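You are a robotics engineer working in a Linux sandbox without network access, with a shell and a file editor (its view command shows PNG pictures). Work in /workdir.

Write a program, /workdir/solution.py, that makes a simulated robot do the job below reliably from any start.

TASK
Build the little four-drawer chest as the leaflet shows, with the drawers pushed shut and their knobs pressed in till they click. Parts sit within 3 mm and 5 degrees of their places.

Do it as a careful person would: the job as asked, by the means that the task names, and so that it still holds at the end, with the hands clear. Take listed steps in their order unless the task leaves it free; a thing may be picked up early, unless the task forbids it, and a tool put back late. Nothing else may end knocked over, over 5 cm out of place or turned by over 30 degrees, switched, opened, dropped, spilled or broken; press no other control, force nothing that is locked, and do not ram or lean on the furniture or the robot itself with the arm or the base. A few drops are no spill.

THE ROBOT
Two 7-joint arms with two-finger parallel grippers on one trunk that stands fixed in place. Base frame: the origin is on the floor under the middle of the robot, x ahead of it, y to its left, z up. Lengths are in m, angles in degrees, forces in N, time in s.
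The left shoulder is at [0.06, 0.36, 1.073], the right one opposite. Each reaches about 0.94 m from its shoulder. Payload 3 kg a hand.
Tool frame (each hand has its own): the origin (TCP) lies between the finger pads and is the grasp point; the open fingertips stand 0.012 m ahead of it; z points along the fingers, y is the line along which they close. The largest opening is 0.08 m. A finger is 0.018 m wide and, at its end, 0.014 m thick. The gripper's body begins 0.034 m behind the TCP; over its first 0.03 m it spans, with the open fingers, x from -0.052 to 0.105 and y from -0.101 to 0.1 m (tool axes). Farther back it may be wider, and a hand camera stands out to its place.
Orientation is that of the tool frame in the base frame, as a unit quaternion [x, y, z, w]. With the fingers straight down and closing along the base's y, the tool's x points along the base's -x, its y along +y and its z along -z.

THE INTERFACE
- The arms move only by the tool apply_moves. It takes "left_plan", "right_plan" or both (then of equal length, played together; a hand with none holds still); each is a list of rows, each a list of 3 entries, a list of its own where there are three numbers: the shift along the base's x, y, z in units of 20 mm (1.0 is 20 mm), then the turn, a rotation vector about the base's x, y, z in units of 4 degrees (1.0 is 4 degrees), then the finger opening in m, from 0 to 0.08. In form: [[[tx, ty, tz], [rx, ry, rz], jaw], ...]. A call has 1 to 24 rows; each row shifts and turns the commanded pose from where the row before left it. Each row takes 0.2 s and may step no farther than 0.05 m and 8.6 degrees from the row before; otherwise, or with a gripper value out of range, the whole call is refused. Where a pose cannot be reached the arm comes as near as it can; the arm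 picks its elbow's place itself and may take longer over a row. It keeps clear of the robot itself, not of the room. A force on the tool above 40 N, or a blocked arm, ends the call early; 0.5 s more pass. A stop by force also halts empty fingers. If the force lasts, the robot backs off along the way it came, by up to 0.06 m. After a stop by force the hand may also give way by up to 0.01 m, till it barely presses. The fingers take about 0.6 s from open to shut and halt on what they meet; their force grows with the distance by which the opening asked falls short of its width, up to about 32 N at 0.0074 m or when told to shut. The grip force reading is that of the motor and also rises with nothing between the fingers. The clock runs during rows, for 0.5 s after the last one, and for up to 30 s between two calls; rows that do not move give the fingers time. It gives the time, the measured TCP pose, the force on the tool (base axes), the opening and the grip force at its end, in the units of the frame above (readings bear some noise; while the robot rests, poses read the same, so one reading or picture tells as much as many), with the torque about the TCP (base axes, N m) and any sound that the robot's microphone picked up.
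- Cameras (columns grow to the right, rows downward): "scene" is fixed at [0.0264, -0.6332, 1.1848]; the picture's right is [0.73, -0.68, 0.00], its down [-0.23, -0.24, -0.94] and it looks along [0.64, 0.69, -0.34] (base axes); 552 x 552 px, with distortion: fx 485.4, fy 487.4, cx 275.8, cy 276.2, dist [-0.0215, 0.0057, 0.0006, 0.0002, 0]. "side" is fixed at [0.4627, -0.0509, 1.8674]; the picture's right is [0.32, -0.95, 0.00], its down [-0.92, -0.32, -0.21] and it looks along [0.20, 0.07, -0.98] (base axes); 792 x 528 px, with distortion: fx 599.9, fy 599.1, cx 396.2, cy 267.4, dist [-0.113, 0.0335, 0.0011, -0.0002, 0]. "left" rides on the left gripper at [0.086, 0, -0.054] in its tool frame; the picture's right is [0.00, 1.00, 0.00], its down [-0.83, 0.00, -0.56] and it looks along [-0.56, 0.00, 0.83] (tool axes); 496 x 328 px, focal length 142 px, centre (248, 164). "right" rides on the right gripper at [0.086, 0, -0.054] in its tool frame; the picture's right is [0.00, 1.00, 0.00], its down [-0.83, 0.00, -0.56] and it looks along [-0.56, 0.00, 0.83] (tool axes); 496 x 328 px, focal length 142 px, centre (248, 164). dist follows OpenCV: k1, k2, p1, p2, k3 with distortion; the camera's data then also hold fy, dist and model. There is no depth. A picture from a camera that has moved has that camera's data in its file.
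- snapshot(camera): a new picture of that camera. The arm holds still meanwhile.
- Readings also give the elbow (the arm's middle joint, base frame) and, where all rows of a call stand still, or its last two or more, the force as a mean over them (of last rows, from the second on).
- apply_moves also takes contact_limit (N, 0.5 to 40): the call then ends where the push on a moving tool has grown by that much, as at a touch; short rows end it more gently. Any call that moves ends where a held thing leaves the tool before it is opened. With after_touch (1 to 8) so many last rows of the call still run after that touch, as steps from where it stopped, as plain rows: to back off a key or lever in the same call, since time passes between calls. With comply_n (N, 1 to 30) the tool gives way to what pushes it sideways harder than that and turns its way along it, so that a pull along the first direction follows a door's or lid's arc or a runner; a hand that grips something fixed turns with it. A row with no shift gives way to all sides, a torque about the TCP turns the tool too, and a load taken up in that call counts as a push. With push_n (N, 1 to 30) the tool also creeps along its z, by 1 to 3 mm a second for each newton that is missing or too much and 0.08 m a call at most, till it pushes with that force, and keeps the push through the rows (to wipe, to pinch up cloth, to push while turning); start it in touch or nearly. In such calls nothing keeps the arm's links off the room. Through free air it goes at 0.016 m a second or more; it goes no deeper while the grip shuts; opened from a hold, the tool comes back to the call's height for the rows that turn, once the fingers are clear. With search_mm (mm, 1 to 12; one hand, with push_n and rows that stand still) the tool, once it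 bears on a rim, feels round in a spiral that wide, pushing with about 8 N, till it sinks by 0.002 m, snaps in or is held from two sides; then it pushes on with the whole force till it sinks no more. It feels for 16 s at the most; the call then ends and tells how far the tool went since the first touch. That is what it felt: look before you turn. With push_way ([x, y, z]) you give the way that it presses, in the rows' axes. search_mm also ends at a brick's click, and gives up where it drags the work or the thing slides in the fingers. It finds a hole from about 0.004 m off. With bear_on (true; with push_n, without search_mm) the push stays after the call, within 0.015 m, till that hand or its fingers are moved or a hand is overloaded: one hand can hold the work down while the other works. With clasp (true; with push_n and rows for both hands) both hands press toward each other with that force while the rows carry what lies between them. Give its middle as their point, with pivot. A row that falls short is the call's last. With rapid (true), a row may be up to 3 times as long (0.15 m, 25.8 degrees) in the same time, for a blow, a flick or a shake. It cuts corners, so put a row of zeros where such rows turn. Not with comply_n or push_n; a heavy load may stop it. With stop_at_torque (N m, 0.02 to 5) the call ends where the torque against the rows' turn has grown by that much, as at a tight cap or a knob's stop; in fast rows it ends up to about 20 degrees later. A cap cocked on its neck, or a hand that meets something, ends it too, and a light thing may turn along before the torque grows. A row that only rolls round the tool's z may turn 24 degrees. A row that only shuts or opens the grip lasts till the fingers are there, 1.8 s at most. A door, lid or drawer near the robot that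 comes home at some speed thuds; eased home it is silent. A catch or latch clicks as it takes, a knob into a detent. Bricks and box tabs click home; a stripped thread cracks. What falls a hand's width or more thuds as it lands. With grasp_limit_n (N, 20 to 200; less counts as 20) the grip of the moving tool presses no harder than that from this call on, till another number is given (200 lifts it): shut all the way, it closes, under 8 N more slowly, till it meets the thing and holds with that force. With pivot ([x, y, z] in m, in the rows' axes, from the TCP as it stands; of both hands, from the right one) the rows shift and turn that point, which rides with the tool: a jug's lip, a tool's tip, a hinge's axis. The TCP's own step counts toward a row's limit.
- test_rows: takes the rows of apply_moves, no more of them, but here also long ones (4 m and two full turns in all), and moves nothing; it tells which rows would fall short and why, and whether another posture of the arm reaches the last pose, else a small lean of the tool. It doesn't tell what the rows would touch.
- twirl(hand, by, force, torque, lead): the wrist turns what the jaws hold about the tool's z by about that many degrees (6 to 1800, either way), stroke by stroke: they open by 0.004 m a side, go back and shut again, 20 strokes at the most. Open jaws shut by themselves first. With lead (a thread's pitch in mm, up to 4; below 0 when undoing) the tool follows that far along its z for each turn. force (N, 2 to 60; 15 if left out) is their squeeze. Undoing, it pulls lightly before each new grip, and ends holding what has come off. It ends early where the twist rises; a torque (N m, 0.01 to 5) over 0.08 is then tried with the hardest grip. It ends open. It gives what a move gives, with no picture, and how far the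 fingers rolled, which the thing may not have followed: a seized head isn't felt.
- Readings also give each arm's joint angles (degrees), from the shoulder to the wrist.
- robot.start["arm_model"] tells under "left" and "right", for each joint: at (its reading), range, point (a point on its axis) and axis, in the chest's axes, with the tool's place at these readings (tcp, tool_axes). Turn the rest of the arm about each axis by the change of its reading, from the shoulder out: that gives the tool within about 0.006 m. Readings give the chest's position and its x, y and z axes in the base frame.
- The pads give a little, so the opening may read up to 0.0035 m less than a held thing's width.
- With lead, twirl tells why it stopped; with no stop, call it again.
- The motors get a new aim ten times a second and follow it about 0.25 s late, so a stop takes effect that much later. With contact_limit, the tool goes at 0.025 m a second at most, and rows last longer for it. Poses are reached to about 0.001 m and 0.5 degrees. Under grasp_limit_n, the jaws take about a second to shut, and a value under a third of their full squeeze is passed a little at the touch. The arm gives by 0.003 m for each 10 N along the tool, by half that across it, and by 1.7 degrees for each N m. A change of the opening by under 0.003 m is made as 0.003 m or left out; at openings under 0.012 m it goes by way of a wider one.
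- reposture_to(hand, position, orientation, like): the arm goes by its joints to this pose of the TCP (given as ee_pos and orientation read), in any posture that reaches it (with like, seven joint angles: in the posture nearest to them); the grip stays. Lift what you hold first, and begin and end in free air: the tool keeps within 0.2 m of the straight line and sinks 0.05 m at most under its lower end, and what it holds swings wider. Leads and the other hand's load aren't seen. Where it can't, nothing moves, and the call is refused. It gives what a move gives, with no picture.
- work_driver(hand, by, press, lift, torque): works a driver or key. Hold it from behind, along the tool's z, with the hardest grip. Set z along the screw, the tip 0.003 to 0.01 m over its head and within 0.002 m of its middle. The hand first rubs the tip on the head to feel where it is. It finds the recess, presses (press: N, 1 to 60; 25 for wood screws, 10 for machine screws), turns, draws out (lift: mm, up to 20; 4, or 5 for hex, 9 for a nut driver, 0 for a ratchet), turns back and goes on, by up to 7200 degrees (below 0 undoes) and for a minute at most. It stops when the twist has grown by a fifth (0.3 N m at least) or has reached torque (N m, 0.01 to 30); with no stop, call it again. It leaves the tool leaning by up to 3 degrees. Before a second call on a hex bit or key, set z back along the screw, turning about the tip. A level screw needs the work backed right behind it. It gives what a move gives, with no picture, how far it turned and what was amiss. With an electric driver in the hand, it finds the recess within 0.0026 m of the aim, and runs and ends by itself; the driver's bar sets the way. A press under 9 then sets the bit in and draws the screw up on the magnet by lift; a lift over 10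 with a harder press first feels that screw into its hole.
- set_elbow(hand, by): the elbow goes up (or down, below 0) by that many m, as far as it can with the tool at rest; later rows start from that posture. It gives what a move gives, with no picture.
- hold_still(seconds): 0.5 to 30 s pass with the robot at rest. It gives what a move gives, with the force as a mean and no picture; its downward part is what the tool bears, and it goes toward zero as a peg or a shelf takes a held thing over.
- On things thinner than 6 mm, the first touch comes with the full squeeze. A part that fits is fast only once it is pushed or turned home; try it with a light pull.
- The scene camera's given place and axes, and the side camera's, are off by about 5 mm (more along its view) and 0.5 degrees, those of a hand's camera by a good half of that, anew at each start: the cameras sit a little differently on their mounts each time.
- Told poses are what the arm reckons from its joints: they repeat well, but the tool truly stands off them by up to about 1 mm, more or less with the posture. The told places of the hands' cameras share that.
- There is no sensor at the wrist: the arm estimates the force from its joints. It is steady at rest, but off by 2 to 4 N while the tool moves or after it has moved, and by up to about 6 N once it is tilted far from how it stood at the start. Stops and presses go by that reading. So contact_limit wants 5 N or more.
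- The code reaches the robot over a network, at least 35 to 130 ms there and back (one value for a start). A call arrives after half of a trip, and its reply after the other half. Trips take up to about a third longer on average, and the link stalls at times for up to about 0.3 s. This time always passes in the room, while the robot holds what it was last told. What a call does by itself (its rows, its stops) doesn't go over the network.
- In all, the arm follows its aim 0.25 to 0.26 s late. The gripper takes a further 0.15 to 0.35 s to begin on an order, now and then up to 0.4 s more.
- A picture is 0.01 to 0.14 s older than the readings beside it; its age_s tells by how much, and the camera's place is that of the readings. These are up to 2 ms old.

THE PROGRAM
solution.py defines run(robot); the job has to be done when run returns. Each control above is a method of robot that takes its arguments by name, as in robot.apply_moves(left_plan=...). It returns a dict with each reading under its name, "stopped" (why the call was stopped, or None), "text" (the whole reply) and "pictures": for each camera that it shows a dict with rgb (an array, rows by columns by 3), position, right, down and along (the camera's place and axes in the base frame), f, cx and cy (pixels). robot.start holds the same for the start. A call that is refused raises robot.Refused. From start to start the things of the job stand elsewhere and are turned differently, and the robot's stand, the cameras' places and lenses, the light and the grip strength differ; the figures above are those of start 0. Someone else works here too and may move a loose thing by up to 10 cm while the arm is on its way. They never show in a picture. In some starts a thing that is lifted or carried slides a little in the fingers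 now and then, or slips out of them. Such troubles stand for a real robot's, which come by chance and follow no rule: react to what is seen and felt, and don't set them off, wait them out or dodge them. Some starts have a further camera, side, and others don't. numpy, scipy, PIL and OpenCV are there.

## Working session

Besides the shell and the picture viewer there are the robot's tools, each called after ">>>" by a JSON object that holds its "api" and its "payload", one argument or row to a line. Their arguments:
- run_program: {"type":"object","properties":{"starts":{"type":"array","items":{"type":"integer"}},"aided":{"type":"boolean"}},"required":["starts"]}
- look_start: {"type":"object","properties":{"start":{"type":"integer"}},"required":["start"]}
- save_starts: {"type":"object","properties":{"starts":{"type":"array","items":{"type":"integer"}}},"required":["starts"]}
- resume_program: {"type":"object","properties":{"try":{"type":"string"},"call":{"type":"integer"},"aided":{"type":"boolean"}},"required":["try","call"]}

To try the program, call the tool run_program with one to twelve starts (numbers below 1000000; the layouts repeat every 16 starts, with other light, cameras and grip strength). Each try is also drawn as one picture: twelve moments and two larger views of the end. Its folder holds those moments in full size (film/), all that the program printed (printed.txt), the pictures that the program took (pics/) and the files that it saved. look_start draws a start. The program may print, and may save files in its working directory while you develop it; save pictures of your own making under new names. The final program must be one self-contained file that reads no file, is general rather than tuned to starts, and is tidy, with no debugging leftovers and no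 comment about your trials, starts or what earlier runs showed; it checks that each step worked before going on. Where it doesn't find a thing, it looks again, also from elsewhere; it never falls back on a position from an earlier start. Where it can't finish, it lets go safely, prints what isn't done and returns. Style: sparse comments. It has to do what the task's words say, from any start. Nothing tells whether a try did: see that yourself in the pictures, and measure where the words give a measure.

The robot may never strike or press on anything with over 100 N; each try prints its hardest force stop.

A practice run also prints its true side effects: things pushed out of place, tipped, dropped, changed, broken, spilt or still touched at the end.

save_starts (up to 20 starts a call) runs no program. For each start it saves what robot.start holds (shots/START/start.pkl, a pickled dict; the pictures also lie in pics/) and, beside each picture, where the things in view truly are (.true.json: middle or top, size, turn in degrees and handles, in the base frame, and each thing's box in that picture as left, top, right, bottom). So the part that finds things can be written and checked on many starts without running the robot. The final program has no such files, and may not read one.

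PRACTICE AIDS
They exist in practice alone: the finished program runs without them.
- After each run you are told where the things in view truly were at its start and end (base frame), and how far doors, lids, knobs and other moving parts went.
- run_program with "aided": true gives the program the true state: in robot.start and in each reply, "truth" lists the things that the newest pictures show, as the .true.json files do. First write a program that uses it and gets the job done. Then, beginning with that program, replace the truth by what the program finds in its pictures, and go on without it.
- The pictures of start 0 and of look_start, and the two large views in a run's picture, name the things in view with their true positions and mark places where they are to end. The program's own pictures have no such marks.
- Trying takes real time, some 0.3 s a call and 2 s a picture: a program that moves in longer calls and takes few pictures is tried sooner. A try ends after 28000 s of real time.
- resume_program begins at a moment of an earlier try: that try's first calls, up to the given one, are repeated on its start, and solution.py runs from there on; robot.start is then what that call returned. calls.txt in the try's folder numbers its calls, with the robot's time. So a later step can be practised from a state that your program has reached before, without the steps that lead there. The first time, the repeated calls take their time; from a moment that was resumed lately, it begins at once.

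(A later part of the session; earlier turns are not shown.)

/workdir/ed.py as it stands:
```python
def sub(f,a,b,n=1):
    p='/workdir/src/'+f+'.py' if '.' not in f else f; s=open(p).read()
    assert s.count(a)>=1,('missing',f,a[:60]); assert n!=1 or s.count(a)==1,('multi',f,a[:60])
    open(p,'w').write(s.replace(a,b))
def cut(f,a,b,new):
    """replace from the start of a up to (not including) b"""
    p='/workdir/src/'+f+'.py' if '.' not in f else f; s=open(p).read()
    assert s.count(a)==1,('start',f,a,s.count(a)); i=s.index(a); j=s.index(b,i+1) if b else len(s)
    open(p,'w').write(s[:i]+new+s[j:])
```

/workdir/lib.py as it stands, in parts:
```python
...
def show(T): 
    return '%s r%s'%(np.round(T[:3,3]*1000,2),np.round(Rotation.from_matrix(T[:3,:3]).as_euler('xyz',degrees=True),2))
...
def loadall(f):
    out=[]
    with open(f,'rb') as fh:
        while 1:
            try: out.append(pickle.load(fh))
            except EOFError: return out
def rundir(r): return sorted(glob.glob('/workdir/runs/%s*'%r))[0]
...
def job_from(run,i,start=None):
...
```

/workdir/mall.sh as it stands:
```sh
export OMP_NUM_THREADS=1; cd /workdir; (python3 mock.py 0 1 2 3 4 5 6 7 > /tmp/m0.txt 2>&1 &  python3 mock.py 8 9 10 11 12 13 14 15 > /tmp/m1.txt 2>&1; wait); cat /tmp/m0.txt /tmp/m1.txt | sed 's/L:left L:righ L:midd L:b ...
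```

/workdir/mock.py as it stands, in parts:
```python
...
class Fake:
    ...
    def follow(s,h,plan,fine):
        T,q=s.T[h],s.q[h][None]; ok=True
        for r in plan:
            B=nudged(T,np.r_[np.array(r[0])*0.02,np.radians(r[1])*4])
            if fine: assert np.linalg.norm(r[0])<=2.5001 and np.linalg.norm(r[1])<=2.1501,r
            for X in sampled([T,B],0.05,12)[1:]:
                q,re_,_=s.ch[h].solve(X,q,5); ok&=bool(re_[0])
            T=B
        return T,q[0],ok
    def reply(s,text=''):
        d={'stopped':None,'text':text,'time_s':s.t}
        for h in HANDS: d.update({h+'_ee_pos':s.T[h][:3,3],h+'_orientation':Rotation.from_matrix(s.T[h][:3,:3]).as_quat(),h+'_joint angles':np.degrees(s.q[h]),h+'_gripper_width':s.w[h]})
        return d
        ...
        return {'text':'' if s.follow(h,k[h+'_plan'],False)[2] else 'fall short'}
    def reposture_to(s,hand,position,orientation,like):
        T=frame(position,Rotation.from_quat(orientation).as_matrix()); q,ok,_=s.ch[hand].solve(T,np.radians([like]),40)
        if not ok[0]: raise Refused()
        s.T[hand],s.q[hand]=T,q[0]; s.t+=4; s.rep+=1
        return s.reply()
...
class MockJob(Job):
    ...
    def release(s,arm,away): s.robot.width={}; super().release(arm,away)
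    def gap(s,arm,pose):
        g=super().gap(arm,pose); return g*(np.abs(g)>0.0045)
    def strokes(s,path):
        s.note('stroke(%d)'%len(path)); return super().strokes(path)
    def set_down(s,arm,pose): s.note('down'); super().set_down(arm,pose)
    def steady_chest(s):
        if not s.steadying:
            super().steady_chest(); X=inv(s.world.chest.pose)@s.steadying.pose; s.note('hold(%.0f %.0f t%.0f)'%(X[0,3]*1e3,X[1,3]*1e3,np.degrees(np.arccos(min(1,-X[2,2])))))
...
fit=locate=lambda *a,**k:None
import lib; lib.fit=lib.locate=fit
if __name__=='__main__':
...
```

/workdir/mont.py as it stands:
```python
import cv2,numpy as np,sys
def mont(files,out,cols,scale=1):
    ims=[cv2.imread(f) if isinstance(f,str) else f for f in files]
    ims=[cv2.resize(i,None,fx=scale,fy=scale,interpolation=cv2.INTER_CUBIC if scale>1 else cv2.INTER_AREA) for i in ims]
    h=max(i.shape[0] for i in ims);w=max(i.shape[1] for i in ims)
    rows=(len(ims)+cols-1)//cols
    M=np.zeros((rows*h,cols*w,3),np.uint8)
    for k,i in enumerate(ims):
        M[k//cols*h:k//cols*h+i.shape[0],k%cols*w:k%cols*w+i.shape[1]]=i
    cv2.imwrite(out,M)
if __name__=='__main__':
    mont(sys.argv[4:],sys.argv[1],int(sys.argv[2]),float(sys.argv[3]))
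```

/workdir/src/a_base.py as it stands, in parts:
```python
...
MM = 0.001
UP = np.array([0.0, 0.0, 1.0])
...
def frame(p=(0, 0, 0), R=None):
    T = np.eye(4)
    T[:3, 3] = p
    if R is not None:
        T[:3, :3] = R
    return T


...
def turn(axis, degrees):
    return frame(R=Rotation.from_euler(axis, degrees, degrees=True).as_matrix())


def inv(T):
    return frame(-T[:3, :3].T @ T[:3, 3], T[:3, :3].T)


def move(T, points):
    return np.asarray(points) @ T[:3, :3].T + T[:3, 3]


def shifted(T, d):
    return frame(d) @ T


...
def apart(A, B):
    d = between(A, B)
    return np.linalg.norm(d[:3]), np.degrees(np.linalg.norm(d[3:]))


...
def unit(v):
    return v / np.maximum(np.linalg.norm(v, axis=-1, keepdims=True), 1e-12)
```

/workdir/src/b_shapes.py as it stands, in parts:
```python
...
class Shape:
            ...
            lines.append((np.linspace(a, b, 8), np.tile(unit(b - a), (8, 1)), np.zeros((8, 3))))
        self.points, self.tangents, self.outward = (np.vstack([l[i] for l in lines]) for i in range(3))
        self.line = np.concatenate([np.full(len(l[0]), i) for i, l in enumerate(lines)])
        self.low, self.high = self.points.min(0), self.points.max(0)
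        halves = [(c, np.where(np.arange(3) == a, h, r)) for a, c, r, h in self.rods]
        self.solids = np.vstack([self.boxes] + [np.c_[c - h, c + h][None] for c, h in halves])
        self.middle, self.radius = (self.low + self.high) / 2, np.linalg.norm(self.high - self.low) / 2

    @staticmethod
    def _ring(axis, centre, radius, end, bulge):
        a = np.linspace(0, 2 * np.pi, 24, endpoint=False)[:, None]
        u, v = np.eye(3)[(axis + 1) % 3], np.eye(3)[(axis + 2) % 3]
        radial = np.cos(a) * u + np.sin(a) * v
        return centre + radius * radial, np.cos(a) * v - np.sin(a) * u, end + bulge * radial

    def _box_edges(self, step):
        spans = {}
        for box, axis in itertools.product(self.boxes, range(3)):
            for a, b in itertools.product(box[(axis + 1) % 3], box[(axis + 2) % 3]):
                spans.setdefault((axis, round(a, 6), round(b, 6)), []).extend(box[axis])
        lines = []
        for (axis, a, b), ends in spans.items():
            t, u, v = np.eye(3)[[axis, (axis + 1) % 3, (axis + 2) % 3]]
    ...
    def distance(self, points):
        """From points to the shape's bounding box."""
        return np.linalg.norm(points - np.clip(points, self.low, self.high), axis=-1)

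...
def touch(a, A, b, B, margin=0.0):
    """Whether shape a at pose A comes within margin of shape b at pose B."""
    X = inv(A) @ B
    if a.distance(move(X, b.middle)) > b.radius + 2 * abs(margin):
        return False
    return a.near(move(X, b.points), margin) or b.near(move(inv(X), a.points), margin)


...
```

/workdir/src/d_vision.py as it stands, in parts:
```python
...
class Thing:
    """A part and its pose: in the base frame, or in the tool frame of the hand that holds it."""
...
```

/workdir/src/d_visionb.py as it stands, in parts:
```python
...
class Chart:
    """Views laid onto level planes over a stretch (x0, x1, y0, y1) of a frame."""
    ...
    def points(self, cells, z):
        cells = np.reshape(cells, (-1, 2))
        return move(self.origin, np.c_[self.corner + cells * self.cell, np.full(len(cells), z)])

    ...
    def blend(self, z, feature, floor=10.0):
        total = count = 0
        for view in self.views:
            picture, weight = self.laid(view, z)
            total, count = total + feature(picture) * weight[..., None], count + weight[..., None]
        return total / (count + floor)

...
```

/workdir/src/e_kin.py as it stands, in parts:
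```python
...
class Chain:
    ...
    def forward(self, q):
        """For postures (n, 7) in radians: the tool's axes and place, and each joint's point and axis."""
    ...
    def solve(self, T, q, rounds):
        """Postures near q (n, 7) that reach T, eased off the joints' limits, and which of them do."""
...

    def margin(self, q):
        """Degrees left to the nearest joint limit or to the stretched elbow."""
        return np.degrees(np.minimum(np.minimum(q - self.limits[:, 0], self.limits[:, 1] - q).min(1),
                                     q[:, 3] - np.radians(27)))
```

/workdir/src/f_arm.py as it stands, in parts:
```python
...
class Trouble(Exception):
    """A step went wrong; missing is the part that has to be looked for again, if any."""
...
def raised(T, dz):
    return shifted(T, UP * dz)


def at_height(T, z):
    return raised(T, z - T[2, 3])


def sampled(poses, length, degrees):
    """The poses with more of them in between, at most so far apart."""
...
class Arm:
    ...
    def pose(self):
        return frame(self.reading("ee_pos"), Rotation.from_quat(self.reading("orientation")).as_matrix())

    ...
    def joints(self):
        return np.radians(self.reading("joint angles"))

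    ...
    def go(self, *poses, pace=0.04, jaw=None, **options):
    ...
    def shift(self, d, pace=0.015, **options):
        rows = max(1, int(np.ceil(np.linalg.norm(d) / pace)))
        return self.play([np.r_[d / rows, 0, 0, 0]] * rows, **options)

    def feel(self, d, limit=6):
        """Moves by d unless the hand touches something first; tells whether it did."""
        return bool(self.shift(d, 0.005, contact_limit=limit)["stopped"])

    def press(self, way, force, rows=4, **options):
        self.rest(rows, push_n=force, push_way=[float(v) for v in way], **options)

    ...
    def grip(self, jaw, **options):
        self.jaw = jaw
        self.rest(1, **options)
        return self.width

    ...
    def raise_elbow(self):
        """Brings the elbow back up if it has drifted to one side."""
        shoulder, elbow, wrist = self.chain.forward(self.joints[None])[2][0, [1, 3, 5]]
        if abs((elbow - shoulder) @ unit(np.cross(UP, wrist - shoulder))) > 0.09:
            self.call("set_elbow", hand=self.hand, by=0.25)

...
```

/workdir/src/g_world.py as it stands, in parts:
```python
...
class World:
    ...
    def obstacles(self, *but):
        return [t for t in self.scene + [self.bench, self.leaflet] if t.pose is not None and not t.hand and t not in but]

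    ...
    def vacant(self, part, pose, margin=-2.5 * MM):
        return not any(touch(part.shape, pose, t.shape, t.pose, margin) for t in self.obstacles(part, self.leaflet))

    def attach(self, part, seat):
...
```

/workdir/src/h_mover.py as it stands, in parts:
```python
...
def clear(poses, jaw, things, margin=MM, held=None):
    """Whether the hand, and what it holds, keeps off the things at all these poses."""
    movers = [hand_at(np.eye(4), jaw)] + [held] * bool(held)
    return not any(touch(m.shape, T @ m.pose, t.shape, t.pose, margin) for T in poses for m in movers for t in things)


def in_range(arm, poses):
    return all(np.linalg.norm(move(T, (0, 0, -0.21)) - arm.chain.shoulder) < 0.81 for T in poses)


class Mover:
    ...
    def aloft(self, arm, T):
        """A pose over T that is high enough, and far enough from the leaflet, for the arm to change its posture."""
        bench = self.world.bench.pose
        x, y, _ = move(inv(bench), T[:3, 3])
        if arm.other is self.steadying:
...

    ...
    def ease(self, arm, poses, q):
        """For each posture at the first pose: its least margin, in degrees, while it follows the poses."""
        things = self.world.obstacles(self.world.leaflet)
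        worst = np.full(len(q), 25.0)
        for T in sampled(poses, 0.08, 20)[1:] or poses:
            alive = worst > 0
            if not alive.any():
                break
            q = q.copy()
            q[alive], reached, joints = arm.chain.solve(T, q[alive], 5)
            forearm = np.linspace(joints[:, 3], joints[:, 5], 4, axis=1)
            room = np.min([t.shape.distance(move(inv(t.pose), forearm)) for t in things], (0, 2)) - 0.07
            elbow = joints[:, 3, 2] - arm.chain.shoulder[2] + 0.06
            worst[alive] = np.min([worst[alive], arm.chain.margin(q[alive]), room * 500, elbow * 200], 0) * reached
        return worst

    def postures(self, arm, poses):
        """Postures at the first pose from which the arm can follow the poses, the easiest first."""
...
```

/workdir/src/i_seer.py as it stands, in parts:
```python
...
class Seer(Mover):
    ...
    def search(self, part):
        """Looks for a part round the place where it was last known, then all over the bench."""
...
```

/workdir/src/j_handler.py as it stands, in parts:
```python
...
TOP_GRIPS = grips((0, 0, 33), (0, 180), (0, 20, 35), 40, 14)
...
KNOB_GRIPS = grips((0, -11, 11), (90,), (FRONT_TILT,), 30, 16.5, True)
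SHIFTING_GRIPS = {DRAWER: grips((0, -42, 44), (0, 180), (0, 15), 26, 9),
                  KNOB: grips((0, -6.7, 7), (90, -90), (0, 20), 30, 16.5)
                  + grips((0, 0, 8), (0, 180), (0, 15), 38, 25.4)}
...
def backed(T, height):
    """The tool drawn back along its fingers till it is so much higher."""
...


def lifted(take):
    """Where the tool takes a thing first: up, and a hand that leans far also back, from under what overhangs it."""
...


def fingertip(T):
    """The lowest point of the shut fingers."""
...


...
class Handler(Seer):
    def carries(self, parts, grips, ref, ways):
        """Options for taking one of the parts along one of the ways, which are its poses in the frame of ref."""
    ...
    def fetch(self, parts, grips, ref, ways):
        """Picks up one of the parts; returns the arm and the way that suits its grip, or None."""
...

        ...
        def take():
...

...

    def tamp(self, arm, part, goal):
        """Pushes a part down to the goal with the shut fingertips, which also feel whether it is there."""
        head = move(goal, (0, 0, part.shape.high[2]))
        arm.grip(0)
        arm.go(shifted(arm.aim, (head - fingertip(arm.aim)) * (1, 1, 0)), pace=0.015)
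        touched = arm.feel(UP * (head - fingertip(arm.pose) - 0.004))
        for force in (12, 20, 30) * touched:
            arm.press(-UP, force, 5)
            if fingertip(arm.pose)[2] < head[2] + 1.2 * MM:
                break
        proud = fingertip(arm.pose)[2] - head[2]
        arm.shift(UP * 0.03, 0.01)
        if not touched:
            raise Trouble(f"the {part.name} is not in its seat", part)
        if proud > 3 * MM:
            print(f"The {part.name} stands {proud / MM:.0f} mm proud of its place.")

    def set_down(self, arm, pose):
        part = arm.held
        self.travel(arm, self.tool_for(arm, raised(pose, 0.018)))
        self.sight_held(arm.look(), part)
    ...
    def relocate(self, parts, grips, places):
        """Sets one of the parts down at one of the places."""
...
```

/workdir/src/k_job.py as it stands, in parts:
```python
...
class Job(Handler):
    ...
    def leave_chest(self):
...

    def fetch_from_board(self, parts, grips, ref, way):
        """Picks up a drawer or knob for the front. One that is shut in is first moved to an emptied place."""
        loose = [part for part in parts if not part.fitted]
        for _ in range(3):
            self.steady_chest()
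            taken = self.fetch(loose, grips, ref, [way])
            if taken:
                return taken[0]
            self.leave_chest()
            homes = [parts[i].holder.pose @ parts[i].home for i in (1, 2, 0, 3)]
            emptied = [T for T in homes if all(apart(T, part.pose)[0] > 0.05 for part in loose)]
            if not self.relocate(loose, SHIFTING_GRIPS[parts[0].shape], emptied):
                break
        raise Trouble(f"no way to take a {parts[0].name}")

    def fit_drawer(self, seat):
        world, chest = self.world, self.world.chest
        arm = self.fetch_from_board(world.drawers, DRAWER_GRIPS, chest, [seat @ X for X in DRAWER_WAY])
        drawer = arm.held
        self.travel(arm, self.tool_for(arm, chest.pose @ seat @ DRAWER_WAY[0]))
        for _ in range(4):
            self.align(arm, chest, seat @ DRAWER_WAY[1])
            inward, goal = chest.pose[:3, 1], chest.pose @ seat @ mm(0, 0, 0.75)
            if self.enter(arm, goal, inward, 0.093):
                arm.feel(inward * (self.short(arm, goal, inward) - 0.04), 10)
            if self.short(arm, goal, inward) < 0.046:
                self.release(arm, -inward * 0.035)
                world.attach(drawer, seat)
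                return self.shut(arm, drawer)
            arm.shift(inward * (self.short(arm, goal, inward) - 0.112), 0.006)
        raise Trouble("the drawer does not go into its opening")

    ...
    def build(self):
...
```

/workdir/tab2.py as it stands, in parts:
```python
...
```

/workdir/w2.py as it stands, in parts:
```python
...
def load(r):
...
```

```bash
cd /workdir && grep -n "sight.* drawer\|TROUBLE\|# # fit_dr" runs/027_start7/trace.txt | sed 's/  */ /g' | cut -c1-110; python3 - <<'E'
import sys; sys.path.insert(0,'/workdir')
from lib import *
E=loadall(rundir('027_start7')+'/troubles.pkl')
for e in E: print(e['msg'],e['nviews'],[(np.round(p[0][:2,3]*1e3).tolist(),p[2]) for p in e['parts'][8:12]])
ev=loadall(rundir('027_start7')+'/events.pkl')
for e in ev:
    if e['n'] in (82,83,94,100,111): print(e['n'],[(t['centre'],t['yaw']) for t in e['truth'] if t['name']=='small drawer'])
E
sed -n 60,80p lib.py; cat w3.py
```

```text
284:# # fit_drawer
295:# sight v72 drawer m0.87 [ 830.7 -192.9 748.9] r[ -0. -0. -89.8] TRUE[ 1.3 -1.1 0.4]
297:# sight v73 drawer m0.78 [ 830.3 -192.9 748.6] r[ -0. -0. -90.] TRUE[ 1.7 -1.1 0.6]
320:# # fit_drawer
322:# sight v77 drawer m0.78 [ 830.6 -266.2 748.9] r[ -0. -0. -89.8] TRUE[1.4 0.2 0.4]
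324:# sight v78 drawer m0.88 [ 830.6 -266. 748.5] r[ -0. -0. -90.1] TRUE[ 1.4 -0. 0.8]
347:# # fit_drawer
349:# sight v82 drawer m0.92 [ 830.6 -338.8 748.9] r[ -0. -0. -89.9] TRUE[ 1.4 -0.2 0.4]
351:# TROUBLE the drawer is not where it was
352:# sight v83 drawer m0.27 [ 830.6 -338.8 748.9] r[ -0. -0. -89.9] TRUE[ 1.4 88.8 0.4]
381:# sight v88 drawer m0.84 [ 831.5 -119.9 749.2] r[ -0. -0. -90.] TRUE[ 0.5 -0.1 0.1]
383:# sight v89 drawer m0.75 [ 831.4 -120.4 749.3] r[ -0. -0. -90.] TRUE[ 0.6 0.4 -0.1]
395:# sight v91 drawer m0.82 [ 832.6 -206. 749. ] r[ -0. -0. -89.6] TRUE[-0.6 -1. 0.3]
405:# sight v93 drawer m0.89 [ 831.6 -206.3 748.6] r[ -0. -0. -89.4] TRUE[ 0.4 -0.7 0.6]
407:# sight v94 drawer m0.94 [ 831.2 -206.2 748.2] r[ -0. -0. -89.8] TRUE[ 0.8 -0.8 1. ]
409:# TROUBLE the fingers met something on their way to the drawer
427:# sight v99 drawer m0.85 [ 831.2 -206.2 748.9] r[ -0. -0. -89.6] TRUE[ 0.8 -0.8 0.3]
429:# sight v100 drawer m0.89 [ 831.3 -206.4 748.7] r[ -0. -0. -90.] TRUE[ 0.7 -0.6 0.6]
431:# TROUBLE the fingers met something on their way to the drawer
452:# sight v105 drawer m0.83 [ 831.1 -206. 748.9] r[ -0. -0. -89.7] TRUE[ 0.9 -1. 0.4]
454:# sight v106 drawer m0.82 [ 831. -206.4 748.4] r[ -0. -0. -89.7] TRUE[ 1. -0.6 0.9]
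480:# # fit_drawer
485:# TROUBLE the drawer is not where it was
486:# sight v111 drawer m0.20 [ 831.5 -119.5 749.2] r[ -0. 0. -90.1] TRUE[-125.5 -0.5 -13. ]
501:# sight v116 drawer m0.79 [ 848.7 -264. 748.8] r[ -0. -0. -92.6] TRUE[ 0.3 -1. 0.4]
503:# sight v117 drawer m0.81 [ 848.2 -263.9 748.6] r[ -0. -0. -92.7] TRUE[ 0.8 -1.1 0.6]
the drawer is not where it was 84 [([831.0, -120.0], False), ([730.0, 105.0], True), ([729.0, 38.0], True), ([831.0, -339.0], False)]
the fingers met something on their way to the drawer 95 [([831.0, -206.0], False), ([729.0, 105.0], True), ([730.0, 38.0], True), ([832.0, -120.0], False)]
the fingers met something on their way to the drawer 101 [([831.0, -206.0], False), ([730.0, 105.0], True), ([730.0, 37.0], True), ([832.0, -120.0], False)]
the drawer is not where it was 112 [([735.0, 104.0], True), ([733.0, 103.0], True), ([733.0, 36.0], True), ([832.0, -120.0], False)]
82 [([0.832, -0.12, 0.771], -90.0), ([0.732, 0.105, 0.784], -90.0), ([0.732, 0.038, 0.784], -90.0), ([0.832, -0.339, 0.771], -90.0)]
83 [([0.832, -0.12, 0.771], -90.0), ([0.732, 0.105, 0.784], -90.0), ([0.732, 0.038, 0.784], -90.0), ([0.832, -0.25, 0.771], -92.0)]
94 [([0.832, -0.207, 0.771], -90.0), ([0.732, 0.105, 0.784], -90.0), ([0.732, 0.038, 0.784], -90.0), ([0.836, -0.263, 0.771], -90.0)]
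100 [([0.832, -0.207, 0.771], -90.0), ([0.733, 0.105, 0.784], -90.0), ([0.733, 0.038, 0.784], -90.0), ([0.84, -0.263, 0.771], -90.0)]
111 [([0.735, 0.104, 0.835], -90.0), ([0.735, 0.104, 0.784], -90.0), ([0.735, 0.036, 0.784], -90.0), ([0.849, -0.265, 0.771], -93.0)]
    return View(d,eye,jaw)
def loadviews(run):
    out=[];eyes={h:Eye(h) for h in HANDS}
    with open(run+'/views.pkl','rb') as f:
        while 1:
            try: h,d,jaw,o,E=pickle.load(f)
            except EOFError: break
            out.append(View(d,eyes[h],jaw,o)); out[-1].then=E
    return out,eyes
def loadall(f):
    out=[]
    with open(f,'rb') as fh:
        while 1:
            try: out.append(pickle.load(fh))
            except EOFError: return out
def rundir(r): return sorted(glob.glob('/workdir/runs/%s*'%r))[0]
def setworld(W,e):
    W.rack.pose,W.board.pose=e['rack'],e['board']
    if 'bench' in e:
        W.bench.pose=e['bench']; W.leaflet.shape=Shape(e['leaflet'][0].reshape(-1,6)/MM,step=12); W.leaflet.pose=e['leaflet'][1]
    for p,(pose,hand,fitted,seat) in zip(W.parts,e['parts']):
"""w3.py run scale crop(u0,u1,v0,v1) events(view numbers): shows before(left)/after(right) for held/sight events"""
from lib import *
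import sys
r=rundir(sys.argv[1]); V,eyes=loadviews(r); E=loadall(r+'/events.pkl'); sc=float(sys.argv[2]); crop=eval(sys.argv[3]); ims=[]
for a in sys.argv[4:]:
    kind={'h':'held','s':'sight'}[a[0]]; mode=a[-1] if a[-1] in 'bn' else 'a'; n=int(a[1:].rstrip('bn'))
    e=[e for e in E if e['n']==n and e['kind']==kind][0]; W=setworld(World(),e); v=V[n]; v.eye.pose=e['eye']; t=W.parts[e['i']]
    t.pose=e['before'] if mode=='b' else e['after']
    ims.append(overlay(v,[t],sc,crop,scene=W.scene,dots=mode!='n'))
cols=max(1,1300//ims[0].shape[1]); ims+=[ims[0]*0]*(-len(ims)%cols if len(ims)>cols else 0)
cv2.imwrite('/tmp/a.png',np.vstack([np.hstack(ims[i:i+cols]) for i in range(0,len(ims),cols)]))
```

```bash
cd /workdir && sed -n '363,397p' runs/027_start7/trace.txt | sed 's/ @e.*//; s/  */ /g; s/stopped in row.*/STOP/' | grep -v "# test" | cut -c1-130
```

```text
506.7 r apply n14 [ 696.1 -338.2 1060. ] r[179.9 -46.9 0.3] F[ 2. 0. -1.1] w0.0591 
510.3 r repos n0 {'hand': 'right'} [ 696.1 -339.4 1060.3] r[179.8 10.1 120.3] F[ 0.6 -0.6 -0.8] w0.0591 
513.6 r apply n13 [ 815.6 -338.5 899.7] r[-179.9 10. 119.9] F[ 0.7 -0.7 0.7] w0.0800 
516.8 r apply n12 [ 815.2 -338.8 900.1] r[-179.8 10.1 -179.5] F[0.4 0.4 0. ] w0.0800 
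520.0 r apply n12 [ 816.1 -338.4 900.7] r[-179.6 9.8 -119.7] F[ 0.6 1.4 -0.9] w0.0800 
525.4 r apply n21 [ 409.8 -358.3 1090.4] r[-179.9 0.1 -179.4] F[-0.1 0.5 -1. ] w0.0800 
531.0 l apply n24 [ 775.5 70.9 1078.4] r[180. -0.1 29.5] F[-1.7 0.4 -0.5] w0.0000 
532.8 l apply n6 [775.9 70.9 933.8] r[-179.9 -0. 29.5] F[-1.7 0.2 -0.3] w0.0000 
# sight v87 plinth m0.61 [732.3 71.5 739.4] r[ -0. -0. -90.3] TRUE[1.7 0.5 0.6]
535.0 l apply n6 [775.7 70.8 891.6] r[-179.9 -0. 29.5] F[-1.2 -0.1 0. ] w0.0000 
536.4 l apply n3 {'contact_limit': 6} [775.5 70.4 884.3] r[-179.9 -0. 29.5] F[-1.4 0.3 1. ] w0.0000 STOP
537.7 l apply n4 {'push_n': 26, 'push_way': [-0.0, -0.0, -1.0], 'bear_on': True} [776.6 69.9 884.1] r[179.9 -0.1 29.5] F[-6.5 2.8 
538.9 r set_e n0 {'hand': 'right', 'by': 0.25} [ 409.3 -358.4 1090.5] r[-179.9 0.1 -179.4] F[ 0.9 -0.6 0.3] w0.0800 right hand out
540.5 l apply n5 [775. 70.7 906.4] r[-180. 0.1 29.4] F[-0.5 0.1 -1.2] w0.0000 
546.0 l apply n24 [ 483.4 302.8 1090.7] r[-179.9 -0.2 149.6] F[-1.2 1.2 -0.1] w0.0000 
547.7 l apply n6 [ 409.8 361.1 1091.3] r[-179.9 0. 179.9] F[-0.2 0.5 -0.7] w0.0000 
553.2 r apply n24 [ 789.4 -120.4 847.9] r[180. 0. -89.7] F[ 0.3 -0.4 0.6] w0.0264 
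554.0 r apply n1 [ 789.5 -120.4 848.4] r[180. 0. -89.7] F[0.6 0.3 0.8] w0.0264 
# sight v88 drawer m0.84 [ 831.5 -119.9 749.2] r[ -0. -0. -90.] TRUE[ 0.5 -0.1 0.1]
555.7 r apply n5 [ 790.2 -119.8 814.9] r[180. 0. -89.7] F[ 1.1 0. -0.3] w0.0264 
# sight v89 drawer m0.75 [ 831.4 -120.4 749.3] r[ -0. -0. -90.] TRUE[ 0.6 0.4 -0.1]
557.4 r apply n5 {'contact_limit': 6} [ 789.6 -120.4 793.2] r[180. 0. -89.7] F[ 0.1 1. -0.7] w0.0264 
558.6 r apply n1 [ 789.5 -120.3 792.9] r[180. 0. -90.2] F[-0.1 0. 0.4] w0.0087 
559.5 r apply n2 [ 789.6 -120.4 793. ] r[180. 0. -90.2] F[-0.2 0.1 0.3] w0.0087 
561.1 r apply n5 [ 789.7 -120.7 805.3] r[180. 0.2 -90.2] F[ 0.1 -0.1 -2.7] w0.0087 
564.9 r apply n16 [ 789.8 -194.8 810.4] r[180. 0.2 -90.2] F[-0.6 -0.3 -1.9] w0.0088 
# held v90 drawer m0.39 off [-0. 0. 0.3] r[0. 0. 0.] TRUE[-0.2 -5.4 3.1]
565.8 r apply n1 [ 789.6 -194.4 802.9] r[180. 0.2 -90.2] F[ 0.5 0. -0.4] w0.0088 
566.9 r apply n4 {'contact_limit': 5} [ 789.8 -194.6 800. ] r[180. 0.2 -90.2] F[ 0.6 -0.1 0.2] w0.0088 STOP
567.8 r apply n1 [ 789.8 -194.6 799.9] r[180. 0.2 -90.2] F[ 0.4 -0.3 0.2] w0.0259 
568.5 r apply n1 [ 789.9 -194.6 800. ] r[180. 0.2 -90.2] F[ 0.4 -0.3 0.2] w0.0259 
569.9 r apply n4 [ 789.5 -194. 839.8] r[-180. 0.2 -89.8] F[ 0.3 0.2 -2.1] w0.0259 
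# sight v91 drawer m0.82 [ 832.6 -206. 749. ] r[ -0. -0. -89.6] TRUE[-0.6 -1. 0.3]
575.5 r apply n24 [ 409.8 -357.9 1090.3] r[-179.8 -0.3 -179.5] F[ 0.3 -0.2 -0.2] w0.0259 
581.0 l apply n24 [ 773.2 72.2 1078. ] r[180. 0.4 29.5] F[-0.9 -0.7 -0.6] w0.0000 
```

```bash
cd /workdir && cat w2.py | head -40; ls runs | tr '\n' ' ' | sed 's/_start/_/g' | cut -c1-1500
```

```text
"""dowel detection on recorded surveys"""
from lib import *
import sys,time
def load(r):
    r=rundir(r); V,eyes=loadviews(r); EE=loadall(r+'/events.pkl'); E=EE[0]
    for h in eyes: eyes[h].pose=[v for v in V if v.eye.hand==h][-1].then
    W=setworld(World(),E); W.bench.pose=find_mat(V[:4],W.rack.pose[2,3])
    ds=[]
    for e in EE:
        if any(p[2] for p in e['parts'][5:7]) and len(ds)>=2: break
        for t in e['truth'] or []:
            if t['name']=='dowel' and t['centre'][2]<0.77 and t['centre'][2]>0.75 and all(np.linalg.norm(np.array(t['centre'])-d)>0.01 for d in ds) and len(ds)<2: ds.append(np.array(t['centre']))
    for d in W.dowels: d.pose=None
    return W,V[4:min(15,E['n'])],ds
if __name__=='__main__':
  for r in sys.argv[1:]:
    W,V,ds=load(r); t=time.time(); out=[]
    for T,s in W.dowel_spots(V,W.dowels[0])[:14]:
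        d=W.dowels[0]; W.choose(V,d,[T],sigmas(4,4,0,0,0,0),0); e=min(np.linalg.norm(d.pose[:2,3]-x[:2]) for x in ds)
        out.append('%s%.0f/%.0f'%('*' if e<0.004 else '',s*1000,d.match*100)); d.pose=None
    print(r,len(ds),' '.join(out),'%.1fs'%(time.time()-t))
002_10 004_6 005_7 006_14 006_4 007_14 007_4 008_12 009_7 010_7 011_7 012_7 013_7 014_7 015_7 016_7 017_7 018_7 019_7 020_1 020_15 020_5 020_6 021_0 022_0 023_0 024_0 025_0 026_0 026_12 026_2 026_7 027_12 027_14 027_2 027_5 027_7 027_9 028_5 029_12 
```

```bash
cd /workdir && cat > /tmp/t.py <<'E'
import sys; sys.path.insert(0,'/workdir')
from lib import *
from w2 import load
ims=[]
for r in ['026_start0','026_start2','026_start7','026_start12','027_start5','027_start9','027_start14','025']:
    W,V,ds=load(r)
    ch=Chart(V,W.board.pose,(-0.17,0.17,-0.16,0.02),1*MM)
    im=ch.blend(0.022,lambda p:p,1e-3)
    ims.append(np.clip(255*(np.clip(im,0,255)[...,::-1]/255)**0.7,0,255).astype(np.uint8).transpose(1,0,2))
cv2.imwrite('/tmp/a.png',np.vstack([np.hstack(ims[:4]),np.hstack(ims[4:])]))
E
python3 /tmp/t.py
```

```text
(no output)
```

View /tmp/a.png

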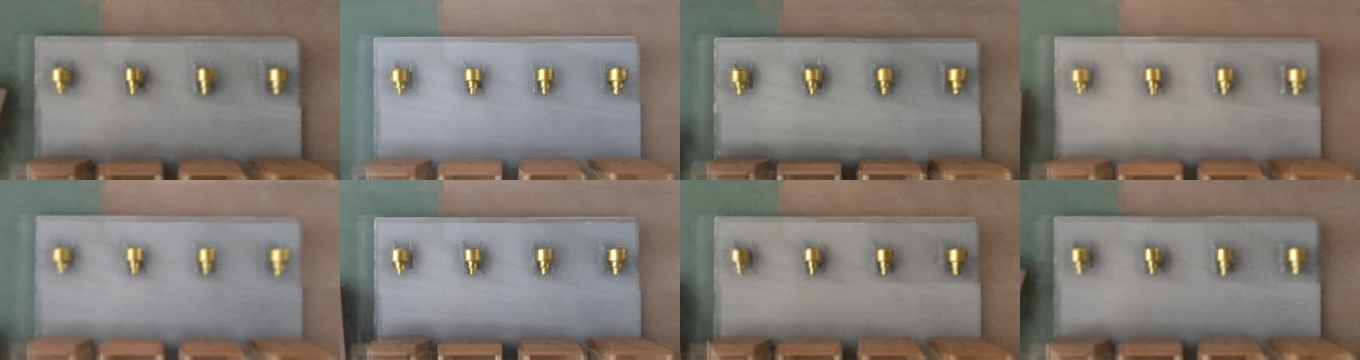

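```bash
cd /workdir && cat > /tmp/t.py <<'E'
import sys; sys.path.insert(0,'/workdir')
from lib import *
def swing(arm,q):
    s,e,w=arm.chain.forward(q)[2][0,[1,3,5]]; return (e-s)@unit(np.cross(UP,w-s))
j=job_from('027_start12',2); W=j.world; arm=j.arms[1]
for y in np.arange(-0.22,-0.47,-0.02):
    k=W.knobs[0]; T=k.pose.copy(); T[1,3]=y; take=T@KNOB_GRIPS[0].pose
    q=np.radians([[-7,-9,5,142,-86,-2,-95.]]); out=[]
    for X in sampled([frame((0.58,-0.2,1.06),take[:3,:3]),at_height(backed(take,0.055),0.95),backed(take,0.055),take],0.08,20): q,ok,_=arm.chain.solve(X,q,5)
    print('%.2f'%y,ok,np.degrees(q).round(),'%.3f'%swing(arm,q))
import re,glob
for f in sorted(glob.glob('/workdir/runs/02[67]*/trace.txt')):
    best=[]
    for l in open(f):
        m=re.search(r' q(\[.*\])',l)
        if m and l[0]!='#':
            a=j.arms[0 if l.split()[1]=='l' else 1]; best.append((round(abs(swing(a,np.radians([eval(m.group(1))]))),2),l.split()[0],l.split()[1]))
    print(f[14:26],sorted(best)[::-1][:1],[b for b in sorted(best)[::-1] if abs(float(b[1])-float(max(best)[1]))>40][:2])
E
python3 /tmp/t.py
```

```text
-0.22 [ True] [[  -3.   38.   15.  118. -148.   26.  -30.]] -0.041
-0.24 [ True] [[  -4.   37.   14.  118. -151.   25.  -28.]] -0.040
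-0.26 [ True] [[  -6.   37.   14.  119. -154.   25.  -25.]] -0.038
-0.28 [ True] [[  -7.   37.   14.  119. -158.   24.  -23.]] -0.037
-0.30 [ True] [[  -9.   36.   13.  119. -162.   23.  -21.]] -0.035
-0.32 [ True] [[ -13.   37.   16.  119. -164.   23.  -21.]] -0.042
-0.34 [False] [[ -20.   37.   20.  119. -164.   23.  -24.]] -0.053
-0.36 [False] [[ -24.   38.   21.  119. -164.   22.  -24.]] -0.058
-0.38 [False] [[ -31.   39.   26.  119. -164.   22.  -28.]] -0.072
-0.40 [False] [[ -37.   41.   29.  118. -164.   21.  -31.]] -0.084
-0.42 [False] [[ -43.   43.   33.  118. -164.   21.  -35.]] -0.096
-0.44 [False] [[ -49.   45.   36.  117. -164.   19.  -40.]] -0.108
-0.46 [False] [[ -54.   47.   39.  116. -164.   18.  -44.]] -0.117
026_start0/t [(np.float64(0.16), '465.3', 'r')] [(np.float64(0.16), '101.8', 'l'), (np.float64(0.13), '109.6', 'l')]
026_start12/ [(np.float64(0.23), '659.8', 'r')] [(np.float64(0.19), '617.6', 'r'), (np.float64(0.19), '616.0', 'r')]
026_start2/t [(np.float64(0.12), '736.9', 'l')] [(np.float64(0.12), '152.6', 'r'), (np.float64(0.12), '151.2', 'r')]
026_start7/t [(np.float64(0.06), '78.8', 'r')] [(np.float64(0.06), '324.1', 'r'), (np.float64(0.06), '323.4', 'r')]
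027_start12/ [(np.float64(0.23), '761.6', 'r')] [(np.float64(0.23), '530.2', 'r'), (np.float64(0.23), '528.9', 'r')]
027_start14/ [(np.float64(0.21), '892.7', 'r')] [(np.float64(0.2), '546.6', 'r'), (np.float64(0.19), '557.5', 'r')]
027_start2/t [(np.float64(0.16), '522.9', 'r')] [(np.float64(0.12), '152.4', 'r'), (np.float64(0.12), '151.1', 'r')]
027_start5/t [(np.float64(0.12), '954.8', 'r')] [(np.float64(0.11), '762.8', 'r'), (np.float64(0.1), '820.4', 'r')]
027_start7/t [(np.float64(0.14), '525.4', 'r')] [(np.float64(0.12), '362.3', 'r'), (np.float64(0.11), '84.8', 'l')]
027_start9/t [(np.float64(0.16), '924.8', 'r')] [(np.float64(0.15), '155.8', 'r'), (np.float64(0.15), '128.7', 'l')]
```

```bash
cd /workdir && python3 - <<'E'
from ed import *
# elbow swing
sub('e_kin','''    def margin(self, q):''','''    @staticmethod
    def swing(points):
        """How far the elbow stands to one side, from the joints' points."""
        shoulder, elbow, wrist = points[:, 1], points[:, 3], points[:, 5]
        return np.abs(((elbow - shoulder) * unit(np.cross(UP, wrist - shoulder))).sum(1))

    def margin(self, q):''')
sub('f_arm','''        shoulder, elbow, wrist = self.chain.forward(self.joints[None])[2][0, [1, 3, 5]]
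        if abs((elbow - shoulder) @ unit(np.cross(UP, wrist - shoulder))) > 0.09:''','''        if self.chain.swing(self.chain.forward(self.joints[None])[2])[0] > 0.09:''')
sub('h_mover','''            elbow = joints[:, 3, 2] - arm.chain.shoulder[2] + 0.06
''','''            elbow = np.minimum(joints[:, 3, 2] - arm.chain.shoulder[2] + 0.06, 0.115 - arm.chain.swing(joints))
''')
# vacant
sub('g_world','''        return not any(touch(part.shape, pose, t.shape, t.pose, margin) for t in self.obstacles(part, self.leaflet))
''','''        things, core = self.obstacles(part, self.leaflet), move(pose, 0.75 * part.shape.points + 0.25 * part.shape.middle)
        return not any(touch(part.shape, pose, t.shape, t.pose, margin)
                       or t in self.parts and t.shape.distance(move(inv(t.pose), core)).min() == 0 for t in things)
''')
# tamp
cut('j_handler','    def tamp(self','    def set_down(','''    def tamp(self, arm, part, goal):
        """Pushes a part down to the goal with the shut fingertips, which also feel whether it is there."""
        head = move(goal, (0, 0, part.shape.high[2]))
        arm.grip(0)
        for force, rows in [(12, 5), (20, 5)] + [(30, 20)] * 5:
            arm.go(shifted(arm.aim, (head - fingertip(arm.aim)) * (1, 1, 0)), pace=0.015)
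            touched = arm.feel(UP * (head - fingertip(arm.pose) - 0.004))
            if touched:
                arm.press(-UP, force, rows)
            proud = fingertip(arm.pose)[2] - head[2]
            arm.shift(UP * 0.012)
            if proud < 1.2 * MM:
                break
        arm.shift(UP * 0.02)
        if not touched:
            raise Trouble(f"the {part.name} is not in its seat", part)
        if proud > 3 * MM:
            print(f"The {part.name} stands {proud / MM:.0f} mm proud of its place.")

''')
s=open('mock.py').read()
s=s.replace('''    def gap(s,arm,pose):
        g=super().gap(arm,pose); return g*(np.abs(g)>0.0045)
''','''    def tamp(s,*a): pass
''').replace("    def reposture_to(","""    def set_elbow(s,hand,by):
        q=s.q[hand].copy(); q[2]*=0.3; q2,ok,_=s.ch[hand].solve(s.T[hand],q[None],30)
        if ok[0]: s.q[hand]=q2[0]
        return s.reply()
    def reposture_to(""").replace("import lib; lib.fit=lib.locate=fit","import lib; lib.fit=lib.locate=fit; lib.misfit=lambda *a:0; World.slot_contrast=lambda *a:1")
open('mock.py','w').write(s)
E
grep -n "tamp\|dowel" runs/028_start5/trace.txt | head -5; python3 tv.py 028 0 5000 all | tail -22 | cut -c1-110; time bash mall.sh
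```

```text
429.7 l n5 {cl: 6} [674 175.8 891.7] r[179.8 0 91.9] F[0.5 -0.3 0.4] w000 TOUCH4
434.4 l n20 {p: 30} [675.5 174.1 887.7] r[179.3 0.3 91.9] F[-6.1 0.4 30.5] w000 
435.4 l n1 [675.5 174.1 887.6] r[179.2 0.2 91.9] F[-5.9 0.3 30.3] w000 
436.2 l n1 [675.4 174.4 885.9] r[179.2 0.3 91.9] F[-6.6 0.3 31.7] w000 
437.1 l n1 [675.5 174.2 885.9] r[179.2 0.2 91.9] F[-6 0.5 31.2] w000 
438.2 l n2 [673.6 175.8 888] r[179.8 0 91.9] F[0.4 0.1 -0.1] w000 
440.0 l n5 {cl: 39} [675.6 174.1 886.4] r[179.1 0.3 91.9] F[-0.9 0.8 3.4] w000 stopped in row 5 (left hand): t
== 0 stroke(39) L:left* L:righ L:midd L:back L:dowe L:dowe L:top H R:draw R:draw R:draw TROUBLE the right hand did not get to its place | sim 361 real 6
== 1 TROUBLE no place to build the chest at | sim 46 real 4
== 2 R:dowe down R:dowe down stroke(38) L:left* L:righ L:midd L:back L:dowe R:dowe L:top H R:draw R:draw R:draw TROUBLE the right hand did not get to its place | sim 416 real 7
== 3 R:dowe down stroke(36) stroke(13) PANELS L:dowe L:dowe L:top H R:draw R:draw R:draw TROUBLE the right hand did not get to its place | sim 408 real 6
== 4 R:dowe down stroke(46) PANELS L:dowe L:dowe L:top H R:draw R:draw TROUBLE the right hand did not get to its place | sim 330 real 5
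== 5 L:dowe down L:dowe down stroke(51) PANELS L:dowe L:dowe L:top H R:draw R:draw R:draw R:draw* down H R:draw R:knob R:knob R:knob* R:knob down H R:knob | sim 685 real 9
== 6 stroke(12) PANELS L:dowe L:dowe L:top H R:draw* R:draw R:draw* TROUBLE the right hand did not get to its place | sim 350 real 5
== 7 L:dowe down stroke(11) PANELS L:dowe L:dowe L:top H R:draw* R:draw R:draw TROUBLE the right hand did not get to its place | sim 370 real 6
== 8 L:dowe down stroke(11) stroke(10) PANELS L:dowe R:dowe L:top H R:draw* R:draw R:draw R:draw* down H R:draw* KNOBS down H R:knob* | sim 656 real 9
== 9 R:dowe down stroke(20) stroke(12) PANELS L:dowe L:dowe L:top H R:draw* R:draw R:draw TROUBLE the right hand did not get to its place | sim 390 real 6
== 10 R:dowe down stroke(24) PANELS L:dowe L:dowe L:top H R:draw R:draw R:draw R:draw* down H R:draw* KNOBS* | sim 601 real 8
== 11 L:dowe down stroke(21) stroke(13) PANELS L:dowe L:dowe L:top H R:draw** R:draw R:draw TROUBLE the right hand did not get to its place | sim 400 real 7
== 12 L:dowe down stroke(19) PANELS L:dowe L:dowe L:top H R:draw* R:draw* TROUBLE the right hand did not get to its place | sim 339 real 6
== 13 L:dowe down R:dowe down stroke(33) stroke(12) L:left* L:righ L:midd L:back L:dowe R:dowe TROUBLE no way to fit the top | sim 360 real 6
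== 14 R:dowe down R:dowe down stroke(10) PANELS L:dowe R:dowe L:top H R:draw R:draw TROUBLE the right hand did not get to its place | sim 351 real 5
== 15 R:dowe down R:dowe down stroke(12) PANELS R:dowe R:dowe L:top* H R:draw* R:draw R:draw R:draw R:knob R:knob* down hold(-30 42 t0) R:knob************* R:knob* down hold(-30 42 t0) R:knob************* down hold(-30 42 t0) R:knob************* down TROUBLE no way to take a knob | sim 827 real 13
real	1m0.800s
user	1m48.090s
sys	0m0.074s
```

```bash
cd /workdir && python3 - <<'E'
s=open('mock.py').read()
s=s.replace("""                q,re_,_=s.ch[h].solve(X,q,5); ok&=bool(re_[0])
""","""                q,re_,_=s.ch[h].solve(X,q,5)
                if not re_[0] or s.ch[h].margin(q)[0]<8: q,re_,_=s.ch[h].solve(X,q,40)
                ok&=bool(re_[0])
""")
open('mock.py','w').write(s)
E
time bash mall.sh
```

```text
== 0 stroke(39) L:left* L:righ L:midd L:back L:dowe L:dowe L:top H R:draw R:draw R:draw R:draw* down H R:draw KNOBS down H R:knob | sim 633 real 9
== 1 TROUBLE no place to build the chest at | sim 46 real 4
== 2 R:dowe down R:dowe down stroke(38) L:left* L:righ L:midd L:back L:dowe R:dowe L:top H R:draw R:draw R:draw R:draw* down H R:draw KNOBS down H R:knob | sim 689 real 11
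== 3 R:dowe down stroke(36) stroke(13) PANELS L:dowe L:dowe L:top H R:draw R:draw R:draw R:draw* down H R:draw KNOBS* | sim 637 real 10
== 4 R:dowe down stroke(46) PANELS L:dowe L:dowe L:top H R:draw R:draw R:draw R:draw* down H R:draw* R:knob R:knob R:knob    !short right [ 649.3 -316.4  820. ] r[180.   0.   0.] [  17.   58.  -25.   66. -156.  -33.   -9.]
   !short right [ 649.3 -316.4  789. ] r[180.   0.   0.] [  16.   62.  -23.   65. -156.  -33.   -9.]
   !short right [ 649.3 -316.4  765. ] r[180.   0.   0.] [  15.   64.  -23.   63. -155.  -33.   -9.]
   !short right [ 649.3 -316.4  777. ] r[180.   0.   0.] [  15.   63.  -23.   64. -156.  -33.   -9.]
down TROUBLE the right hand did not get to its place | sim 551 real 9
== 5 L:dowe down L:dowe down stroke(51) PANELS L:dowe L:dowe L:top H R:draw R:draw R:draw R:draw* down H R:draw R:knob R:knob R:knob* R:knob down H R:knob | sim 685 real 11
== 6 stroke(12) PANELS L:dowe L:dowe L:top H R:draw* R:draw R:draw* R:draw* down H R:draw* R:knob R:knob R:knob* R:knob down H R:knob* | sim 629 real 9
== 7 L:dowe down stroke(11) PANELS L:dowe L:dowe L:top H R:draw* R:draw R:draw R:draw* down H R:draw* KNOBS* | sim 598 real 9
== 8 L:dowe down stroke(11) stroke(10) PANELS L:dowe R:dowe L:top H R:draw* R:draw R:draw R:draw* down H R:draw* KNOBS down H R:knob* | sim 656 real 11
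== 9 R:dowe down stroke(20) stroke(12) PANELS L:dowe L:dowe L:top H R:draw* R:draw R:draw R:draw* down H R:draw KNOBS* | sim 618 real 10
== 10 R:dowe down stroke(24) PANELS L:dowe L:dowe L:top H R:draw R:draw R:draw R:draw* down H R:draw* KNOBS* | sim 601 real 9
== 11 L:dowe down stroke(21) stroke(13) PANELS L:dowe L:dowe L:top H R:draw** R:draw R:draw R:draw* down H R:draw KNOBS* | sim 628 real 11
== 12 L:dowe down stroke(19) PANELS L:dowe L:dowe L:top H R:draw* R:draw* R:draw* down H R:draw R:draw down H R:draw* R:knob R:knob down H R:knob R:knob down H R:knob down H R:knob down TROUBLE no way to take a knob | sim 746 real 12
== 13 L:dowe down R:dowe down stroke(33) stroke(12) L:left* L:righ L:midd L:back L:dowe R:dowe TROUBLE no way to fit the top | sim 360 real 8
== 14 R:dowe down R:dowe down stroke(10) PANELS L:dowe R:dowe L:top H R:draw R:draw R:draw R:draw* down H R:draw* R:knob R:knob R:knob    !short right [ 649.3 -316.4  820. ] r[180.   0.   0.] [  17.   58.  -25.   66. -156.  -33.   -9.]
   !short right [ 649.3 -316.4  789. ] r[180.   0.   0.] [  16.   62.  -23.   65. -156.  -33.   -9.]
   !short right [ 649.3 -316.4  765. ] r[180.   0.   0.] [  15.   65.  -23.   63. -155.  -33.   -9.]
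   !short right [ 649.3 -316.4  777. ] r[180.   0.   0.] [  15.   63.  -23.   64. -156.  -33.   -9.]
down TROUBLE the right hand did not get to its place | sim 574 real 9
== 15 R:dowe down R:dowe down stroke(12) PANELS R:dowe R:dowe L:top* H R:draw* R:draw R:draw R:draw* R:knob R:knob* down hold(-30 42 t0) R:knob************* R:knob* down hold(-30 42 t0) R:knob************* down hold(-30 42 t0) R:knob************* down TROUBLE no way to take a knob | sim 834 real 22
real	1m32.401s
user	2m43.295s
sys	0m0.156s
```

```bash
cd /workdir && python3 - <<'E'
from ed import *
cut('k_job','    def fetch_from_board(','    def fit_drawer(','''    def fetch_from_board(self, parts, grips, ref, way):
        """Picks up a drawer or knob for the front. One that is out of the wrist's reach is first set down nearer."""
        loose = [part for part in parts if not part.fitted]

        def handy(place):
            twin = Thing("twin", parts[0].shape, place)
            return any(self.postures(arm, poses) for arm, poses, _ in self.carries([twin], grips, ref, [way]))

        for _ in range(3):
            self.steady_chest()
            taken = self.fetch(loose, grips, ref, [way])
            if taken:
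                return taken[0]
            homes = [part.holder.pose @ part.home for part in parts]
            places = [T for T in homes if all(apart(T, part.pose)[0] > 0.05 for part in loose) and handy(T)]
            self.leave_chest()
            if not self.relocate(loose, SHIFTING_GRIPS[parts[0].shape], places):
                break
        raise Trouble(f"no way to take a {parts[0].name}", min(loose, key=lambda part: part.match))

''')
E
cat > /tmp/t.py <<'E'
import sys; sys.path.insert(0,'/workdir')
from mock import *
import lib
n=int(sys.argv[1]); f=Fake(n); j=MockJob(f); j.n=n
try: j.build()
except Trouble as e: print('TROUBLE',e)
W=j.world
print('chest',show(W.chest.pose),'top',W.top.pose is not None and show(W.top.pose),'rack',show(W.rack.pose),'board',show(W.board.pose),'bench',show(W.bench.pose))
if n==13:
    for g in TOP_GRIPS:
        T=W.top.pose@g.pose
        print([t.name for t in j.obstacles(j.arms[0]) if not clear([raised(backed(T,0.055),0.08),backed(T,0.055),T,lifted(T)],g.jaw,[t])],[(in_range(a,[T,raised(T,0.1)]),len(j.postures(a,[T,raised(T,0.1)]))) for a in j.arms])
    ways=[[raised(S,0.034),raised(S,0.004),S] for S in (W.top.seat,W.top.seat@turn('z',180))]
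    for a,poses,_ in j.carries([W.top],TOP_GRIPS,W.chest,ways): print(a.hand,len(j.postures(a,poses)),len(j.postures(a,[j.aloft(a,poses[0]),at_height(poses[0],W.level+0.22)]+poses)))
E
python3 /tmp/t.py 13; python3 /tmp/t.py 15; python3 /tmp/t.py 12
```

```text
station(135 23 0) 0.1s L:dowe down R:dowe down stroke(33) stroke(12) L:left* L:righ L:midd L:back L:dowe R:dowe TROUBLE no way to fit the top
chest [730.    69.24 740.  ] r[  0.   0. -90.] top [849. 362. 749.] r[  0.   0. -90.] rack [770. 322. 740.] r[  0.   0. -90.] board [ 784.1  -228.66  740.  ] r[  0.   0. -91.] bench [595.    46.67 740.  ] r[0. 0. 0.]
[] [(True, 3), (False, 0)]
[] [(True, 3), (False, 0)]
[] [(True, 3), (False, 0)]
[] [(True, 3), (False, 0)]
['leaflet'] [(True, 4), (False, 0)]
['leaflet'] [(True, 2), (False, 0)]
left 3 3
left 1 2
left 1 2
left 0 0
left 3 2
left 1 1
left 2 1
left 0 0
station(135 24 0) 0.1s R:dowe down R:dowe down stroke(12) L:left L:righ L:midd L:back R:dowe R:dowe L:top* hold(-0 42 t0) R:draw* R:draw R:draw R:draw* R:knob R:knob* down hold(-30 42 t0) R:knob************* R:knob* down hold(-30 42 t0) R:knob************* R:knob* down hold(-30 42 t0) R:knob************* chest [730.    18.95 740.  ] r[  0.   0. -90.] top False rack [753.84 276.76 740.  ] r[  0.   0. -91.] board [ 771.7  -286.41  740.  ] r[  0.   0. -83.] bench [595.    -4.82 740.  ] r[0. 0. 0.]
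station(135 22 0) 0.1s L:dowe down stroke(19) L:left L:righ L:midd L:back L:dowe L:dowe L:top hold(0 42 t0) R:draw* R:draw* R:draw* down hold(0 42 t0) R:draw R:draw down hold(0 42 t0) R:draw* R:knob R:knob down hold(0 42 t0) R:knob R:knob down hold(0 42 t0) R:knob* R:knob down hold(0 42 t0) R:knob chest [680.   -35.75 740.  ] r[  0.   0. -90.] top False rack [720. 216. 740.] r[  0.   0. -90.] board [ 735.  -330.5  740. ] r[  0.   0. -90.] bench [545.   -57.25 740.  ] r[0. 0. 0.]
```

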